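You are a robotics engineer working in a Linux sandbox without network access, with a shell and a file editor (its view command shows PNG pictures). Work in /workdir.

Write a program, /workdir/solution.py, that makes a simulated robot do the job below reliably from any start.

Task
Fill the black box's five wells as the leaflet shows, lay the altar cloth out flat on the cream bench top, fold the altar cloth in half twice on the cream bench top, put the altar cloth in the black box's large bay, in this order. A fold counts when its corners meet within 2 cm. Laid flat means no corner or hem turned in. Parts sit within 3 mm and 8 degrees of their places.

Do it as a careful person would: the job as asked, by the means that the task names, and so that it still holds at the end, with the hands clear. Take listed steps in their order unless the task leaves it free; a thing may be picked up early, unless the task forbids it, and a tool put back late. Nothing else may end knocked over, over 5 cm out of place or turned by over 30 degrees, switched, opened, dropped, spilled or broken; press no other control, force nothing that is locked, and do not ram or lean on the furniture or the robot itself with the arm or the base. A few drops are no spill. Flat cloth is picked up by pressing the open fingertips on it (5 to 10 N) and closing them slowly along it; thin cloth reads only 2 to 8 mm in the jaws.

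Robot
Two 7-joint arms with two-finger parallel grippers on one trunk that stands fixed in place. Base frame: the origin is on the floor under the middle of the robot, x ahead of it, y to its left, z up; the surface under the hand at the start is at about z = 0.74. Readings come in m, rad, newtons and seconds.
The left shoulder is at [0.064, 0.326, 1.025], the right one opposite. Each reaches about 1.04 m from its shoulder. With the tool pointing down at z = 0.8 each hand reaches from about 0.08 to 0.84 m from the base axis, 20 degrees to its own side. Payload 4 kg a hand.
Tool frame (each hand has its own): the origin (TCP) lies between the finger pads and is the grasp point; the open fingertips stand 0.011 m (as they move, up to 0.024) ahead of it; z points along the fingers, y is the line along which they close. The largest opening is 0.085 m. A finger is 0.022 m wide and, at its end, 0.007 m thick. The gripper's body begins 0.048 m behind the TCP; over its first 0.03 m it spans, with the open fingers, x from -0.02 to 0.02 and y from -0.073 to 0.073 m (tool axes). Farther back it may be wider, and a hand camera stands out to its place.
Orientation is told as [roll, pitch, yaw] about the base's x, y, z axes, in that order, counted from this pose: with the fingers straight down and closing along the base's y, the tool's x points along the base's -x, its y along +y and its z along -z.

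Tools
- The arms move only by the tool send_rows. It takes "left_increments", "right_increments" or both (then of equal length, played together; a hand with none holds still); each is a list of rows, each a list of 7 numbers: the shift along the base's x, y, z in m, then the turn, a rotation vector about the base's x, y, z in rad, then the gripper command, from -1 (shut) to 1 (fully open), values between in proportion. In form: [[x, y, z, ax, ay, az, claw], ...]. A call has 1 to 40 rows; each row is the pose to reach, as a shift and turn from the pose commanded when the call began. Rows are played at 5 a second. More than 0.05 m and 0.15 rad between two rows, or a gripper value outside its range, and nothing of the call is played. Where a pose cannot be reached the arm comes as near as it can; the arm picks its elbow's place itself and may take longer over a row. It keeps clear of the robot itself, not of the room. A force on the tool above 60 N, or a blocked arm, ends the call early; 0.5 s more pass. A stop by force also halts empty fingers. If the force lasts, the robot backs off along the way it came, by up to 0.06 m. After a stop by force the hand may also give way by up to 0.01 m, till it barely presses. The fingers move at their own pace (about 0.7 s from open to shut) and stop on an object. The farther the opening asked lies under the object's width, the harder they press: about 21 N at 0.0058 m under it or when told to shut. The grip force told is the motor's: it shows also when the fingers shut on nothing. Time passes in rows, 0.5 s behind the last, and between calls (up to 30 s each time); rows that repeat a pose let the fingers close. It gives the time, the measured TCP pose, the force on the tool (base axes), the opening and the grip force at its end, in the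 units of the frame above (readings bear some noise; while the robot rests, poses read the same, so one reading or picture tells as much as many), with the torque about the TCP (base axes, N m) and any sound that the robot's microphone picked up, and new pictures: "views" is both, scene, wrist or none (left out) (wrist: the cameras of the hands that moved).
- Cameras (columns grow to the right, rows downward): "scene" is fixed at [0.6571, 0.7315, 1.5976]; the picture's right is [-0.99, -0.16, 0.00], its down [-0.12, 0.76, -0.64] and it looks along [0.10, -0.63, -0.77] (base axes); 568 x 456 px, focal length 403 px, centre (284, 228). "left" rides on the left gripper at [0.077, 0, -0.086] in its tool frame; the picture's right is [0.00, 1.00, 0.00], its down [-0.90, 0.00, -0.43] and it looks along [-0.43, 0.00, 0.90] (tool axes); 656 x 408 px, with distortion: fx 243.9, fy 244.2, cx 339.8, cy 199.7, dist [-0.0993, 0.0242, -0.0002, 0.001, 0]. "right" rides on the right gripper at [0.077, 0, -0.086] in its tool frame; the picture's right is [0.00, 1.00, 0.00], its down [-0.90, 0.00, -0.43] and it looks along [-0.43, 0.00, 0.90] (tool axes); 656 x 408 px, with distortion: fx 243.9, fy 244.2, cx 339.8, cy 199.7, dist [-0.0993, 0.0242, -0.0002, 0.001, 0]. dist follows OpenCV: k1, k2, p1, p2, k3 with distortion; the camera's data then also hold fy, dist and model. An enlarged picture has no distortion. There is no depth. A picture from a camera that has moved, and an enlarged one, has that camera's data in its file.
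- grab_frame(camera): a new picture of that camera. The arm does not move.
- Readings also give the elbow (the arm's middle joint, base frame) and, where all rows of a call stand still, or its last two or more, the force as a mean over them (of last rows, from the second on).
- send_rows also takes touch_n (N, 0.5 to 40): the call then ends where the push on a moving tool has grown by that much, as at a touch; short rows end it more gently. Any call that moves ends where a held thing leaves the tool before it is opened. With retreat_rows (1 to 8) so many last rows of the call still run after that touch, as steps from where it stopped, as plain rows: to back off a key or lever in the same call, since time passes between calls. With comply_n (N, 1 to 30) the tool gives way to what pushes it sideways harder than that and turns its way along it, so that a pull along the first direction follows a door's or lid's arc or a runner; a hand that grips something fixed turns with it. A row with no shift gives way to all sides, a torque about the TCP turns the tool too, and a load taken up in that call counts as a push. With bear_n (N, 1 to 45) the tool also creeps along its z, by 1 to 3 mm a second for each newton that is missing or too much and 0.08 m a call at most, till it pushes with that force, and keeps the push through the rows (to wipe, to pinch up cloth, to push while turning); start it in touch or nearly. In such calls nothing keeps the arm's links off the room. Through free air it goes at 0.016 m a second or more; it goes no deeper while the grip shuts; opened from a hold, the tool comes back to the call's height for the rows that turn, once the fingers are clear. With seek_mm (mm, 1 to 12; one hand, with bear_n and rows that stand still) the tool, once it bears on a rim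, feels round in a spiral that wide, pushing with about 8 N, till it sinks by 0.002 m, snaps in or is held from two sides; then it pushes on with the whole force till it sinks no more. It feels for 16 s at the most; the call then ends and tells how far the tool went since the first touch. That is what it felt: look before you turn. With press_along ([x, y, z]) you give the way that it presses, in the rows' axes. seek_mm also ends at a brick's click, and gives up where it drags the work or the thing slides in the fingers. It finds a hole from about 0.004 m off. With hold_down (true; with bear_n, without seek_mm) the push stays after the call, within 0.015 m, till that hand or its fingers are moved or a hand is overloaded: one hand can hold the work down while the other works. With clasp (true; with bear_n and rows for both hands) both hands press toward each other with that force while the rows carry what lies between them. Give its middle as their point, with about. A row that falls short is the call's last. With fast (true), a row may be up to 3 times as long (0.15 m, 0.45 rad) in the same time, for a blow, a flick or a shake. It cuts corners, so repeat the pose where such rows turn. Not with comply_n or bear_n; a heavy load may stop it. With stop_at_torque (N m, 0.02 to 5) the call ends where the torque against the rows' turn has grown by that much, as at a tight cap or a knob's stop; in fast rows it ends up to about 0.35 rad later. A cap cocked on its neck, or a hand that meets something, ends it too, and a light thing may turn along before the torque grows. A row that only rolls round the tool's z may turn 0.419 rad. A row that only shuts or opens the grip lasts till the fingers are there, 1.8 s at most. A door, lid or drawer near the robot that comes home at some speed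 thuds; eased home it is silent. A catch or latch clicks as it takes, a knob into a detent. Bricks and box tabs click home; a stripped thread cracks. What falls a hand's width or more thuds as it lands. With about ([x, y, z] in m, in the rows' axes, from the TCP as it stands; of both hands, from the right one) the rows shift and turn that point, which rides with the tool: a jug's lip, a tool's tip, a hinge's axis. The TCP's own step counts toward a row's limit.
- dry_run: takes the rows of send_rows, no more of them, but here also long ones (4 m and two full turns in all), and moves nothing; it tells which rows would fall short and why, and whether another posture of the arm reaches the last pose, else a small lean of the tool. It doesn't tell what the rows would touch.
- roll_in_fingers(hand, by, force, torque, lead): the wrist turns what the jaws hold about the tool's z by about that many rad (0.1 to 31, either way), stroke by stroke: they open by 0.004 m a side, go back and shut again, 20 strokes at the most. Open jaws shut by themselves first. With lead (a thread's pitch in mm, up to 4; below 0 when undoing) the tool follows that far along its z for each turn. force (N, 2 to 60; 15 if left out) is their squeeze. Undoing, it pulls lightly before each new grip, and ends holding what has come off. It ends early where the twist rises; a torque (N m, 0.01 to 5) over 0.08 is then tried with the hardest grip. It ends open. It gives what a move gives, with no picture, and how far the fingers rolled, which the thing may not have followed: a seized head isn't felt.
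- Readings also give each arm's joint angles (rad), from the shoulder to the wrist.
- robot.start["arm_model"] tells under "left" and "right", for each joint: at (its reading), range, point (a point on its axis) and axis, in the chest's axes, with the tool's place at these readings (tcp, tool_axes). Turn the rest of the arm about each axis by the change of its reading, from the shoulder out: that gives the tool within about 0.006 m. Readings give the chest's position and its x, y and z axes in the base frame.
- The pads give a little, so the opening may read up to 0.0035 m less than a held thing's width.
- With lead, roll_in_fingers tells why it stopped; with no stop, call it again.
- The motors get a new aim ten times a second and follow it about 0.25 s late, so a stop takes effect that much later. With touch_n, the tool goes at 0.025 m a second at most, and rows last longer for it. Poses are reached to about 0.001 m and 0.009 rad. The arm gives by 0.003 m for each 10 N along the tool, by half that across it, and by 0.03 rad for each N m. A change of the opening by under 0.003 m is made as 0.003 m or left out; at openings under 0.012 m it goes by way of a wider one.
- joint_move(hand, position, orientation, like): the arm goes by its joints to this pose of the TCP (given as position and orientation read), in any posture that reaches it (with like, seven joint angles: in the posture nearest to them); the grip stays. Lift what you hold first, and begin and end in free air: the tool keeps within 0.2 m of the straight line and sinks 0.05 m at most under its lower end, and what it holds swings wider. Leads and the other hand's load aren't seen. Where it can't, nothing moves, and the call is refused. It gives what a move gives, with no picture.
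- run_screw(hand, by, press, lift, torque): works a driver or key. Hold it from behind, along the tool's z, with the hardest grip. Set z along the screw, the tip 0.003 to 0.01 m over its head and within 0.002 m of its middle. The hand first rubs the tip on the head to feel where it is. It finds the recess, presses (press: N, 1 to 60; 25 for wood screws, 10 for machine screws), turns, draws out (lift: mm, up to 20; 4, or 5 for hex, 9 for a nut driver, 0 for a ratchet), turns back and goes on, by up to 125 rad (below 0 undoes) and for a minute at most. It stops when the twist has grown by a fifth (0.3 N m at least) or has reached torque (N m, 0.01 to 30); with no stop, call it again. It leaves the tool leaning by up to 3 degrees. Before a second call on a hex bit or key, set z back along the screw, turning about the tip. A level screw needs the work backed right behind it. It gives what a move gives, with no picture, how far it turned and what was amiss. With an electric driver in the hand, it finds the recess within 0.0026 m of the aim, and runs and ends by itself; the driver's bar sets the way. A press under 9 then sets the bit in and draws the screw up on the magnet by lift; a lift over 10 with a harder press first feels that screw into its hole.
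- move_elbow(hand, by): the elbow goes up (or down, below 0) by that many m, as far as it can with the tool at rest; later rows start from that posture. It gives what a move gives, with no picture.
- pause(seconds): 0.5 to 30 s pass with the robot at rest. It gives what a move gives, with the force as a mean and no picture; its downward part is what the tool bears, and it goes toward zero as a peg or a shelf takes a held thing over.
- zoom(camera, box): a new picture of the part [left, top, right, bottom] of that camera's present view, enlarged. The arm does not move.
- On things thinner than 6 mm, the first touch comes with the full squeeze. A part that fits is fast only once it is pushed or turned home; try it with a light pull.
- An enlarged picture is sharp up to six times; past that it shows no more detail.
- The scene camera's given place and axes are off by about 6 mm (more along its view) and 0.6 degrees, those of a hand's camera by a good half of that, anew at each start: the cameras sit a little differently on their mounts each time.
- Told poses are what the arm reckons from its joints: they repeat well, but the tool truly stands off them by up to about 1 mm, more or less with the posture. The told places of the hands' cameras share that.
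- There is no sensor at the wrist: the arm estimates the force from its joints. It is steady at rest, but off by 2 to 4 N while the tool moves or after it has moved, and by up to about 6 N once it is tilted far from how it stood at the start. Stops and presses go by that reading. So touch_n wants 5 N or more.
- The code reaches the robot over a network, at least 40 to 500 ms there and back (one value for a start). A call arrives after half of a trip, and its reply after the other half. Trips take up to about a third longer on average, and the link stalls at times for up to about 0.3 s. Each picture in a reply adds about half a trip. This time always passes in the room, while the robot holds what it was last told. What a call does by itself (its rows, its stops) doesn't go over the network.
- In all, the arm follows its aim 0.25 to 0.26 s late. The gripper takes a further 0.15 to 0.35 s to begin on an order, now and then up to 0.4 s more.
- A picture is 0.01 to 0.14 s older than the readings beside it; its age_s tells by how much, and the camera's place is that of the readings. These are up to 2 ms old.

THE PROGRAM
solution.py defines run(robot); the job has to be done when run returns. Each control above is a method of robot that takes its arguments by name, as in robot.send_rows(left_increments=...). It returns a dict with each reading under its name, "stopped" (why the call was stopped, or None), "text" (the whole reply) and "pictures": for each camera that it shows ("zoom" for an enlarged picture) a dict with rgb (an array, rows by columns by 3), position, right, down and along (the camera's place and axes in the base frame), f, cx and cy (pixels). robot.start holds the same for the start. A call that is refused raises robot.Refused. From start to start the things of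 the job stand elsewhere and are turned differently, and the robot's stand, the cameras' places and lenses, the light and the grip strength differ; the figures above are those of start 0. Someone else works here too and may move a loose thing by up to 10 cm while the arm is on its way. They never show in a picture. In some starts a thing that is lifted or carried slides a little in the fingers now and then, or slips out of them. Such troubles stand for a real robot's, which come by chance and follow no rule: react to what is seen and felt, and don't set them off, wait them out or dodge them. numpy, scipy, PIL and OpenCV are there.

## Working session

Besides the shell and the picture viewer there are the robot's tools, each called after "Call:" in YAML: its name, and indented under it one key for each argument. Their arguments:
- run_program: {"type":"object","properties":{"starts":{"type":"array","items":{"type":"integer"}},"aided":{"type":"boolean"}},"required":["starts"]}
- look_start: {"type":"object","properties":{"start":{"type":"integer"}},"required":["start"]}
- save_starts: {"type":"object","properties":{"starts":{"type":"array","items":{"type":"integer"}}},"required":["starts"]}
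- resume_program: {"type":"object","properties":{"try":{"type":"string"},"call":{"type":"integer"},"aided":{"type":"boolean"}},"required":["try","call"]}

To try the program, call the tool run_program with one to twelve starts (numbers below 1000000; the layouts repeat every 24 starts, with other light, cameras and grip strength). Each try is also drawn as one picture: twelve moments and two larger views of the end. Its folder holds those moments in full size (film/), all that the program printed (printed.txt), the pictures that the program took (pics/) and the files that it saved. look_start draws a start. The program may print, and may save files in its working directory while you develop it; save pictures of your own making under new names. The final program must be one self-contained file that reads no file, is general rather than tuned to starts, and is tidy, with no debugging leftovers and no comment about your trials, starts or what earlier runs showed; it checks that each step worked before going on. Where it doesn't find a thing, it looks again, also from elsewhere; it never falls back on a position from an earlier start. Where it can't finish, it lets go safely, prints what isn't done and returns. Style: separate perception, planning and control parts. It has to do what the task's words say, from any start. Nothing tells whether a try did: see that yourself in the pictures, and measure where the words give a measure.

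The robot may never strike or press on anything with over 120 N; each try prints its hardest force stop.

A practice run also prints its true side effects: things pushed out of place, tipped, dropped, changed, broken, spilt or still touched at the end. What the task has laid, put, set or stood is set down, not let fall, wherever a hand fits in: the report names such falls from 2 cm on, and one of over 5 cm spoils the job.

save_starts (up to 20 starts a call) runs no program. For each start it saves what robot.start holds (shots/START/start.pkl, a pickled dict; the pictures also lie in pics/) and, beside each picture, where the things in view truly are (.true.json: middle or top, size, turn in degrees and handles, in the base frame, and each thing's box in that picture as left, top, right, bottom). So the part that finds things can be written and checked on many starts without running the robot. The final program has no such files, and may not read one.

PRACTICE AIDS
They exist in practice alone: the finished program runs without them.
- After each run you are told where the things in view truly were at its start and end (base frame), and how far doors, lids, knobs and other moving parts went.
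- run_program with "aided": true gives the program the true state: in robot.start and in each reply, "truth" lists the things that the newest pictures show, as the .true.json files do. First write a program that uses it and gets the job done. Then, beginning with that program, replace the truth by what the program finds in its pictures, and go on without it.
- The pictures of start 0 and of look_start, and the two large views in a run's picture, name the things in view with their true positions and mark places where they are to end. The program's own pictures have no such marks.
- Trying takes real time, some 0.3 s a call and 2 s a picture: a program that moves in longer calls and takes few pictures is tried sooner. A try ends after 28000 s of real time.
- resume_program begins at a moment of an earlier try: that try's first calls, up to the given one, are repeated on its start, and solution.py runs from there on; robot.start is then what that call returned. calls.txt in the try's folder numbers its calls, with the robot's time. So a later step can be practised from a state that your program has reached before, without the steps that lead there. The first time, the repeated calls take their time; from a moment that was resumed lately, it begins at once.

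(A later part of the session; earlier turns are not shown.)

```bash
cd /workdir; cat src/c_control.py src/g_eyes.py src/i_cloth.py src/z_dev.py
```

```text
# ======================================================================================
# Control: the arms
# ======================================================================================


@dataclass
class Step:
    """A waypoint of one hand. What is None stays as it is."""
    at: object = None
    axes: object = None
    opening: object = None
    rows: int = 1


class Arms:
    """Moves the hands through absolute poses and keeps the latest readings."""

    def __init__(self, robot):
        self.robot = robot
        self.reading = robot.start
        self.asked = {hand: FULL_OPEN if self.opening(hand) > 0.08 else 0.0 if self.opening(hand) < 0.01
                      else self.opening(hand) for hand in HANDS}

    def place(self, hand):
        return np.array(self.reading[hand + "_position"], float)

    def axes(self, hand):
        return Rotation.from_euler("xyz", self.reading[hand + "_orientation"]).as_matrix() @ TOOL_DOWN

    def opening(self, hand):
        return self.reading[hand + "_opening"]

    def force(self, hand):
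        return np.array(self.reading[hand + "_contact_force"], float)

    def poses(self, paths, speed=0.048, spin=0.14):
        """One pose for each row and hand. The hands pass their waypoints together, and each
        wrist turns the way that stays clear of its last joint's end."""
        now, poses = {}, {hand: [] for hand in paths}
        for hand in paths:
            swing, facing = swing_and_facing(self.axes(hand))
            now[hand] = np.r_[self.place(hand), swing, free_facing(hand, self.place(hand), self.axes(hand), facing),
                              self.asked[hand]]
        for steps in itertools.zip_longest(*paths.values(), fillvalue=Step()):
            goal, count = {}, 1
            for hand, step in zip(paths, steps):
                new = now[hand].copy()
                if step.at is not None:
                    new[:3] = step.at
                if step.axes is not None:
                    new[3:6], facing = swing_and_facing(step.axes)
                    new[6] = free_facing(hand, new[:3], step.axes, facing)
                if step.opening is not None:
                    new[7] = step.opening
                change = new - now[hand]
                angle = np.linalg.norm(change[3:6] + UP * change[6]) * (1 + 0.4 * np.linalg.norm(new[3:6]))
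                count = max(count, step.rows, int(np.ceil(np.linalg.norm(change[:3]) / speed - 1e-6)),
                            int(np.ceil(angle / spin - 1e-6)))
                goal[hand] = new
            for hand in paths:
                for state in np.linspace(now[hand], goal[hand], count + 1)[1:]:
                    poses[hand].append((state[:3], turn(state[3:6]) @ tool(state[6]), state[7]))
            now = goal
        return poses

    @staticmethod
    def _rows(poses, place, axes):
        return [[*map(float, at - place), *map(float, Rotation.from_matrix(to @ axes.T).as_rotvec()),
                 float(np.clip(2 * opening / FULL_OPEN - 1, -1, 1))] for at, to, opening in poses]

    def move(self, paths, speed=0.048, spin=0.14, **options):
        """Play the waypoints {hand: [Step]}. True if nothing stopped the call or fell short."""
        poses = self.poses(paths, speed, spin)
        base = {hand: (self.place(hand), self.axes(hand)) for hand in paths}
        total = len(next(iter(poses.values())))
        for first in range(0, total, 40):
            part = {hand: poses[hand][first:first + 40] for hand in paths}
            rows = {hand + "_increments": self._rows(part[hand], *base[hand]) for hand in paths}
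            self.reading = self.robot.send_rows(**rows, **options)
            if self.reading["stopped"] or "out of reach" in self.reading["text"]:
                "changed by as much" in (self.reading["stopped"] or "") or log("stop", self.reading["stopped"], [l for l in self.reading["text"].split("\n") if "reach" in l])  # DEV
                return False
            for hand in paths:
                base[hand], self.asked[hand] = part[hand][-1][:2], part[hand][-1][2]
        return True

    def go(self, hand, *steps, **options):
        return self.move({hand: list(steps)}, **options)

    def travel(self, hand, at, axes, height, opening=None):
        """Go to the pose by way of this height, or higher where either end lies higher."""
        here, steps = self.place(hand), []
        if here[2] < height - 0.005:
            steps.append(Step(at_height(here, height)))
        steps.append(Step(at_height(at, max(at[2], height)), axes, opening))
        if at[2] < height:
            steps.append(Step(at))
        return self.go(hand, *steps)

    def settle(self, hand, at, axes):
        """Take out what is left between the measured pose and the wanted one."""
        for _ in range(2):
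            slant = np.linalg.norm(Rotation.from_matrix(axes @ self.axes(hand).T).as_rotvec())
            if np.linalg.norm(self.place(hand) - at) > 0.0004 or slant > 0.006:
                self.go(hand, Step(at, axes))

    def reset_posture(self, hand, at, axes):
        """Go by the joints into the elbow-up posture with the wrist mid-range."""
        angles = Rotation.from_matrix(axes @ TOOL_DOWN).as_euler("xyz")
        self.reading = self.robot.joint_move(hand=hand, position=list(map(float, at)),
                                             orientation=list(map(float, angles)), like=easy_posture(hand, at))

    def wait(self, seconds):
        self.reading = self.robot.pause(seconds=seconds)


class Eyes:
    """Takes pictures with the hands' cameras and keeps what is known about these."""

    def __init__(self, robot, arms):
        self.robot, self.arms = robot, arms
        self.mount = {hand: np.zeros(6) for hand in HANDS}
        self.lens = {hand: robot.start["pictures"][hand] for hand in HANDS}
        self.white = {hand: bench_colour(self.lens[hand]["rgb"]) for hand in HANDS}
        self.seat = {}
        for hand in HANDS:
            view, axes = View(self.lens[hand]), arms.axes(hand)
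            self.seat[hand] = axes.T @ (view.origin - arms.place(hand)), axes.T @ view.axes

    def view(self, hand, picture):
        return View(picture, self.mount[hand], self.white[hand])

    def expected(self, hand):
        """The camera as it stands now, without a new picture."""
        shift, axes = (self.arms.axes(hand) @ part for part in self.seat[hand])
        return self.view(hand, {**self.lens[hand], "position": self.arms.place(hand) + shift,
                                "right": axes[:, 0], "down": axes[:, 1], "along": axes[:, 2]})

    def look(self, hand, rebalance=False):
        """A new picture. With `rebalance` the bench top in it sets the camera's white."""
        picture = self.robot.grab_frame(camera=hand)["pictures"][hand]
        if rebalance:
            self.white[hand] = bench_colour(picture["rgb"])
        return self.view(hand, picture)

    def close_up(self, hand, points, margin):
        """An enlarged picture that holds these points with a margin in metres round them."""
        camera = self.expected(hand)
        points = np.reshape(points, (-1, 3))
        pixels, margin = camera.project(points), margin / camera.pixel_size(points.mean(0))
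        low, high = pixels.min(0) - margin, pixels.max(0) + margin
        half = min(max(np.max((high - low) / camera.size), 1 / 6), 1) * camera.size / 2
        middle = np.clip((low + high) / 2, half, camera.size - half)
        box = [int(v) for v in (*(middle - half), *(middle + half))]
        return self.view(hand, self.robot.zoom(camera=hand, box=box)["pictures"]["zoom"])


# ======================================================================================
# Control: the cloth
# ======================================================================================

PINCH_OPEN, WIPE_OPEN, HELD_OPENING = 0.042, 0.013, 0.0008
OVER_CLOTH = 0.85
DOWNWARD = [0, 0, -1]


class Cloth:
    """Lays the cloth flat, folds it twice and puts it in the bay."""

    def __init__(self, arms, eyes, wells):
        self.arms, self.eyes, self.wells = arms, eyes, wells
        self.bench, self.place = wells.bench, None

    def plan(self, step, *args):
        """What a planning step of Layout gives with the usual leans, or else with any."""
        plans = (step(Layout(self.bench, self.wells.box, self.wells.hand, usual), *args) for usual in (True, False))
        return next(filter(None, plans), None)

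    # ---- looking

    def bring(self, poses, height, opening=FULL_OPEN):
        """Bring these open hands to their poses by way of this height, and any other hand out of their way."""
        arms = self.arms

        def paths(goals):
            return {hand: [Step(at_height(arms.place(hand), max(arms.place(hand)[2], height))),
                           Step(*goals.get(hand, rest_pose(hand)), opening)] for hand in HANDS}

        rows = arms.poses(paths(poses))
        if all(hands_apart({"left": left[:2], "right": right[:2]}) for left, right in zip(*rows.values())):
            if arms.move(paths(poses)):
                return True
        if not arms.move(paths({})):
            for hand in HANDS:
                arms.reset_posture(hand, *rest_pose(hand))
        return arms.move(paths(poses))

    def look_down(self, target, distance, z):
        """The outline as a hand sees it from above, if possible the hand whose camera is calibrated."""
        hands = sorted(HANDS, key=lambda hand: hand != self.wells.hand)
        for leans, hand in itertools.product(((PLUMB_LEAN, 0.6), (0.75, 0.9, 1.05)), hands):
            pose = viewpoint(hand, target, distance, (self.bench.yaw, bearing(target - SHOULDER[hand])), leans, 0.25)
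            if pose:
                self.bring({hand: pose}, OVER_PARTS)
                outline = find_cloth(self.eyes.look(hand, rebalance=True), z)
                if outline and self.bench.local(outline.middle)[0] < 0.38:
                    return find_cloth(self.eyes.close_up(hand, outline.points, 0.025), z)
                break
        return None

    def survey(self, distance=0.48, z=BENCH_Z + 0.002):
        """The cloth's outline, seen whole from above."""
        others = [self.bench.point(0.18, left, BENCH_Z) for left in (0.32, 0.0, 0.55, -0.3)]
        for target in others if self.place is None else [self.place, *others]:
            for _ in range(3):
                outline = self.look_down(at_height(target, BENCH_Z), distance, z)
                if not outline:
                    break
                self.place = outline.middle
                log("survey", self.place, "area", outline.area / CLOTH_SIDE ** 2, "sure", outline.sure.mean()); show(self.arms)  # DEV
                if span(target, self.place) < (0.1 if outline.sure.mean() > 0.93 else 0.03):
                    return outline
                target = self.place
        raise Failed("the cloth was not found")

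    def measure(self, model):
        """The corners of the cloth if it lies neatly on a patch like the model, or None."""
        size = sides_of(model).mean()
        layers = (CLOTH_SIDE / size) ** 2
        return neat_quad(self.survey(0.14 + size, model[0, 2] + 0.002 * layers), model)

    def lies_on(self, quad):
        """Whether the edges that the calibrated camera sees just now are still those of this patch."""
        outline = find_cloth(self.eyes.look(self.wells.hand), quad[0, 2])
        outline and log("lies on", outline.sure.sum(), np.percentile(outline.departures(quad)[outline.sure], [50, 75, 90]) if outline.sure.any() else None)  # DEV
        return bool(outline) and outline.sure.sum() > 25 and np.percentile(outline.departures(quad)[outline.sure], 75) < 0.008

    # ---- handling

    def hover(self, pinches):
        return self.bring({hand: pinch.pose(OVER_CLOTH) for hand, pinch in pinches.items()}, OVER_CLOTH)

    def holds(self, hands):
        return all(self.arms.asked[hand] < 0.01 and HELD_OPENING < self.arms.opening(hand) < 0.02 for hand in hands)

    def press(self, poses, opening):
        """Set the open fingertips on the cloth."""
        arms = self.arms
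        if not arms.move({hand: [Step(at_height(at, 0.812), axes, opening), Step(at_height(at, 0.776))]
                          for hand, (at, axes) in poses.items()}):
            return False
        arms.move({hand: [Step(at_height(at, 0.755))] for hand, (at, _) in poses.items()}, touch_n=6)
        return True

    def ease(self, hands, rise):
        self.arms.move({hand: [Step(self.arms.place(hand) + rise * UP, rows=2), Step()] for hand in hands})
        log("eased", [self.arms.opening(h) for h in hands]); show(self.arms)  # DEV
        return self.holds(hands)

    def pinch(self, pinches, force=9, rise=0.01):
        """Gather a ridge of cloth in each of these hands. True if all of them hold one."""
        if not self.press({hand: pinch.pose() for hand, pinch in pinches.items()}, PINCH_OPEN):
            return False
        self.arms.move({hand: [Step(rows=4), Step(opening=0.0, rows=4), Step()] for hand in pinches},
                       bear_n=force, press_along=DOWNWARD)
        log("pinch", {h: (self.arms.place(h) - p.pose()[0]).round(4).tolist() + [self.arms.opening(h), self.arms.force(h)[2]] for h, p in pinches.items()})  # DEV
        return self.ease(pinches, rise)

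    def follow(self, route, speed=0.03):
        """Play a route of poses. True if the cloth is still held at its end."""
        paths = {hand: [Step(*poses[hand]) for poses in route] for hand in route[0]}
        return self.arms.move(paths, speed=speed) and self.holds(paths)

    def release(self, hands, opening=0.032):
        arms = self.arms
        arms.move({hand: [Step(opening=opening), Step(rows=2), Step(arms.place(hand) - 0.07 * arms.axes(hand)[:, 2])]
                   for hand in hands})
        show(arms, "released")  # DEV

    def lay(self, hold, goal, route, sweep):
        """Lift the held cloth, lay it down along the route and let go. True if it was held to the end."""
        count = len(sweep.waypoints) - 1
        if not self.follow(route[:-count], 0.04):
            return False
        show(self.arms, "hang"); DEBUG and [self.eyes.look(h) for h in route[0]]  # DEV
        if sweep is STOW and self.wells.note_box(self.eyes.look(self.wells.hand)):
            goal, route = self.plan(Layout.into_bay, hold, 0.0) or (goal, route)
        if not self.follow(route[-count - 1:]):
            return False
        show(self.arms, "laid"); DEBUG and [self.eyes.look(h) for h in route[0]]  # DEV
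        self.place = footprint(goal, sweep).mean(0)
        self.release(hold.pinches)
        return True

    def set_down(self):
        """Bring whatever the hands still hold down to the bench, and open them."""
        arms = self.arms
        holding = [hand for hand in HANDS if self.holds([hand])]
        empty = [hand for hand in HANDS if arms.asked[hand] < 0.06 and hand not in holding and arms.place(hand)[2] < 0.83]
        if empty:
            self.release(empty, PINCH_OPEN)
        if holding and min(arms.place(hand)[2] for hand in holding) > 0.8:
            for hand in set(HANDS) - set(holding):
                arms.go(hand, Step(*rest_pose(hand), FULL_OPEN))
            middle = np.mean([arms.place(hand) for hand in holding], 0)
            self.place = self.plan(Layout.landing, middle)[0]
            for z, options in ((middle[2] - 0.3 * (middle[2] - 0.8), {}), (0.8, {}), (0.775, {"touch_n": 8})):
                shift = at_height(self.place, z) - np.mean([arms.place(hand) for hand in holding], 0)
                arms.move({hand: [Step(arms.place(hand) + shift)] for hand in holding}, speed=0.03, **options)
        if holding:
            self.release(holding, PINCH_OPEN)

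    # ---- laying flat

    def take_corner(self, hand, corner, pinch):
        """Look at the corner again from close by and pinch it. Returns the corner and pinch as they were, or None."""
        for attempt in range(3):
            if attempt:
                self.arms.travel(hand, *pinch.pose(OVER_CLOTH), OVER_CLOTH, FULL_OPEN)
            outline = find_cloth(self.eyes.look(hand))
            seen = max(outline.corners() if outline else [], default=None,
                       key=lambda other: other.merit - 15 * span(other.point, corner.point))
            log("corner", hand, corner, seen)  # DEV
            if not seen or span(seen.point, corner.point) > 0.04:
                return None
            swing = np.clip(wrap(seen.inward - corner.inward), -0.4, 0.4)
            options = [Pinch(seen.point + CORNER_INSET * heading(seen.inward), pinch.facing + share * swing, pinch.lean)
                       for share in (1, 0)]
            pinch = next((option for option in options if reaches(hand, *option.pose(), 0)), None)
            if not pinch:
                return None
            if self.pinch({hand: pinch}):
                return seen, pinch
            self.release([hand], PINCH_OPEN)
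            corner = seen
        return None

    def spread(self, corners, pinches):
        """Take two neighbouring corners, draw their edge taut, let the cloth hang and lay it out."""
        arms = self.arms
        if not self.hover(pinches):
            return
        for hand in sorted(corners, key=lambda hand: corners[hand].merit):
            taken = self.take_corner(hand, corners[hand], pinches[hand])
            if not taken:
                return
            corners[hand], pinches[hand] = taken
        width = span(*(pinch.point for pinch in pinches.values()))
        slack, taut = (Layout.squared(pinches, corners, size) for size in (min(width, 0.2), TAUT_SPAN))
        route = [hold.poses(hold.line, 0.86, 0.0, 0.6, 0) for hold in (slack, taut)]
        if not (all(route) and self.follow(route[:1])):
            return
        arms.move({hand: [Step(*pose)] for hand, pose in route[1].items()}, touch_n=7)
        width = TAUT_SPAN - sum(span(arms.place(hand), pose[0]) for hand, pose in route[1].items())
        log("stretched", width, [arms.force(h) for h in HANDS], [arms.opening(h) for h in HANDS]); show(arms)  # DEV
        hold = Layout.squared(pinches, corners, width)
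        plan = self.holds(HANDS) and self.plan(Layout.lay_flat, hold)
        if plan:
            self.lay(hold, *plan, SPREAD)

    def hang_out(self, outline, attempt):
        """Let the cloth hang by two corners, or else from one hand, so that its folds fall out."""
        pair = self.plan(Layout.choose_pair, outline, attempt)
        single = not pair and self.plan(Layout.choose_one, outline, attempt)
        if pair:
            self.spread(*pair)
        elif not single:
            raise Failed("the cloth lies out of reach")
        elif self.hover(single[0].pinches) and self.pinch(single[0].pinches):
            self.lay(*single, HANG)
        self.set_down()

    def wipe(self, wipes):
        """Slide corners over the bench under the fingertips."""
        arms, starts = self.arms, {hand: poses[0] for hand, poses in wipes.items()}
        log("wipe", {h: (p[0][0][:2].round(3).tolist(), p[-1][0][:2].round(3).tolist()) for h, p in wipes.items()})  # DEV
        if (self.bring({hand: (at_height(at, OVER_CLOTH), axes) for hand, (at, axes) in starts.items()}, OVER_CLOTH, WIPE_OPEN)
                and self.press(starts, WIPE_OPEN)):
            arms.move({hand: [Step(rows=3)] + [Step(at_height(at, arms.place(hand)[2]), axes) for at, axes in poses[1:]]
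                       for hand, poses in wipes.items()}, speed=0.02, bear_n=7, press_along=DOWNWARD)
            log("wiped", {h: (arms.place(h) - p[-1][0]).round(4).tolist() + arms.force(h).tolist() for h, p in wipes.items()}); show(arms)  # DEV
            self.place = self.place + np.mean([poses[-1][0] - poses[0][0] for poses in wipes.values()], 0) / 2

    def lay_flat(self):
        """Returns the cloth's corners once it lies flat where it can be folded."""
        widest, stalls = 0.0, 0
        for attempt in range(24):
            outline = self.survey()
            log("flat?", lies_flat(outline), sides_of(outline.quad()), outline.departures(outline.quad()).max(), [(c.point[:2].round(3).tolist(), round(c.inward, 2), round(c.merit, 2)) for c in outline.corners()])  # DEV
            if lies_flat(outline) and self.plan(Layout.first_fold, outline.quad(), TIGHT):
                return outline.quad()
            share = outline.area / CLOTH_SIDE ** 2
            widest, stalls = max(widest, share), 0 if share > widest + 0.02 else stalls + 1
            wipes = stalls < (4 if share > 0.9 else 1) and self.plan(Layout.square_up if share > 0.52 else Layout.draw_out, outline)
            if wipes:
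                self.wipe(wipes)
            else:
                self.hang_out(outline, attempt)
                widest = 0.0
        raise Failed("the cloth would not lie flat")

    # ---- folding and stowing

    def take_layer(self, hold):
        return self.pinch(hold.pinches)

    def take_both_layers(self, hold):
        """The crease's hand raises a ridge in both layers, and the other hand takes that anew at the open edge."""
        arms, (_, hand) = self.arms, hold.pinches
        self.pinch(hold.pinches, 25, 0.022)
        outward = unit(hold.pinches[hand].point - hold.line.origin)
        arms.go(hand, Step(opening=PINCH_OPEN + 0.003), Step(), Step(at_height(arms.place(hand) + 0.008 * outward, 0.772), rows=3),
                Step(opening=0.0, rows=4), Step(rows=2))
        log("regrip", [arms.opening(h) for h in hold.pinches]); show(arms); DEBUG and [self.eyes.look(h) for h in HANDS]  # DEV
        return self.holds(hold.pinches)

    def take_stack(self, hold):
        """One finger pins the stack while the other slides in under its crease."""
        arms, ((hand, pinch),) = self.arms, hold.pinches.items()
        inward = heading(hold.line.yaw)
        at, axes = pinch.pose()
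        if not self.press({hand: (at - (PINCH_OPEN / 2 + 0.003) * inward, tipped(hold.line.yaw, 0.15) @ axes)}, PINCH_OPEN):
            return False
        arms.go(hand, Step(rows=4), Step(arms.place(hand) + PINCH_OPEN / 2 * inward, opening=0.0, rows=6), Step(),
                bear_n=9, press_along=DOWNWARD)
        return self.ease([hand], 0.02)

    def shift(self, quad, step, take, sweep):
        """Take the cloth that lies on this patch and lay it down as the planning step says.
        Returns its corners if it then lies neatly, or None."""
        for _ in range(3):
            plan = quad is not None and self.plan(step, quad, TIGHT)
            if not plan:
                return None
            hold, goal, route = plan
            log("plan", step.__name__, {h: (p.point[:2].round(4).tolist(), round(p.facing, 2), round(p.lean, 2)) for h, p in hold.pinches.items()}, goal)  # DEV
            if self.hover(hold.pinches) and self.lies_on(quad) and take(hold):
                if self.lay(hold, goal, route, sweep):
                    return self.measure(footprint(goal, sweep))
                self.set_down()
                return None
            self.set_down()
            quad = self.measure(quad)
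        return None

    def fold_and_stow(self):
        for _ in range(4):
            quad = self.shift(self.lay_flat(), Layout.first_fold, self.take_layer, FIRST_FOLD)
            DEBUG and STOP == 1 and 1 / 0  # DEV
            quad = self.shift(quad, Layout.second_fold, self.take_both_layers, SECOND_FOLD)
            DEBUG and STOP == 2 and 1 / 0  # DEV
            if quad is not None:
                self.wells.find_box_again()
                quad = self.shift(quad, Layout.stow, self.take_stack, STOW)
            if quad is not None and np.abs(self.wells.box.local(quad)).max() < BAY_HALF + 0.003:
                return
            DEBUG and STOP == 3 and 1 / 0  # DEV
        raise Failed("the cloth would not stay neatly folded")
import time as _time, pickle as _pickle
_T0=_time.time(); _ARMS=[None]
def log(*a):
    t=_ARMS[0].reading['time_s'] if _ARMS[0] else 0
    print('[%5.1f]'%t,*[np.round(x,4).tolist() if isinstance(x,(np.ndarray,float)) else x for x in a],flush=True)
def tr(A,name='altar cloth'):
    return {t['name']:t for t in A.reading.get('truth',[])}.get(name)
def show(A,tag=''):
    t=tr(A)
    if not t: log(tag,'no cloth truth'); return
    c=np.array(t['own_corners']); g=[(i,j,np.linalg.norm(c[i]-c[j])) for i in range(4) for j in range(i+1,4)]
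    log(tag,'open',t['lies_open'],'top',t['top_z'],' '.join('(%.3f %.3f %.3f)'%tuple(p) for p in c),' '.join('%d%d:%.0f'%(i,j,1000*d) for i,j,d in g)); return c
def tell(A,part,pose=None,facing=0):
    t=tr(A,part.name)
    if not t: return ''
    if pose is None: return 'TRUE %s tilt %s yaw %s z %s'%(t['centre'],t.get('tilt'),t['yaw'],t['foot_top_z'])
    return 'TRUE d %s dz %.4f tilt %s'%(Frame(pose.foot,facing).local(np.array(t['centre'])).round(4).tolist(),t['foot_top_z'][0]-pose.foot[2],t.get('tilt'))
def boot(robot):
    r=robot.pause(seconds=0.5); g=lambda h:1.0 if r[h+'_opening']>0.08 else -1.0 if r[h+'_opening']<0.01 else r[h+'_opening']/0.0425-1
    robot.start=robot.send_rows(left_increments=[[0,0,0,0,0,0,g('left')]],right_increments=[[0,0,0,0,0,0,g('right')]],views='wrist')
    A=Arms(robot); _ARMS[0]=A; E=Eyes(robot,A); t=tr(A,'cream bench top'); yaw=wrap(np.radians(t['yaw']),PI)
    top=np.array(t.get('top',t.get('centre'))); return A,E,Frame(heading(yaw)*(top@heading(yaw)-0.36),yaw)
DEBUG=False; STOP=0
def boot2(robot,lead=None):
    A,E,bench=boot(robot); W=Wells(A,E,bench); W.seated=set(PARTS); W.prepare()
    return A,E,W,Cloth(A,E,W)
MOUNTS={(0.77,-0.38):[0.0026, -0.0038, -0.0004, 0.002, -0.0033, -0.0024]}
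def boot3(robot):
    A,E,bench=boot(robot); W=Wells(A,E,bench); W.seated=set(PARTS)
    T={t['name']:t for t in robot.grab_frame(camera='scene')['truth']}; bx=T['altar kit box']; by=np.radians(bx['yaw'])
    W.box=Frame(at_height(np.array(bx['centre'])-0.026*heading(by),0.745),by)
    E.mount['right']=np.array(MOUNTS[min(MOUNTS,key=lambda k:span(k,bx['centre']))])
    C=Cloth(A,E,W); C.place=np.array(T['altar cloth']['centre']); return A,E,W,C
```

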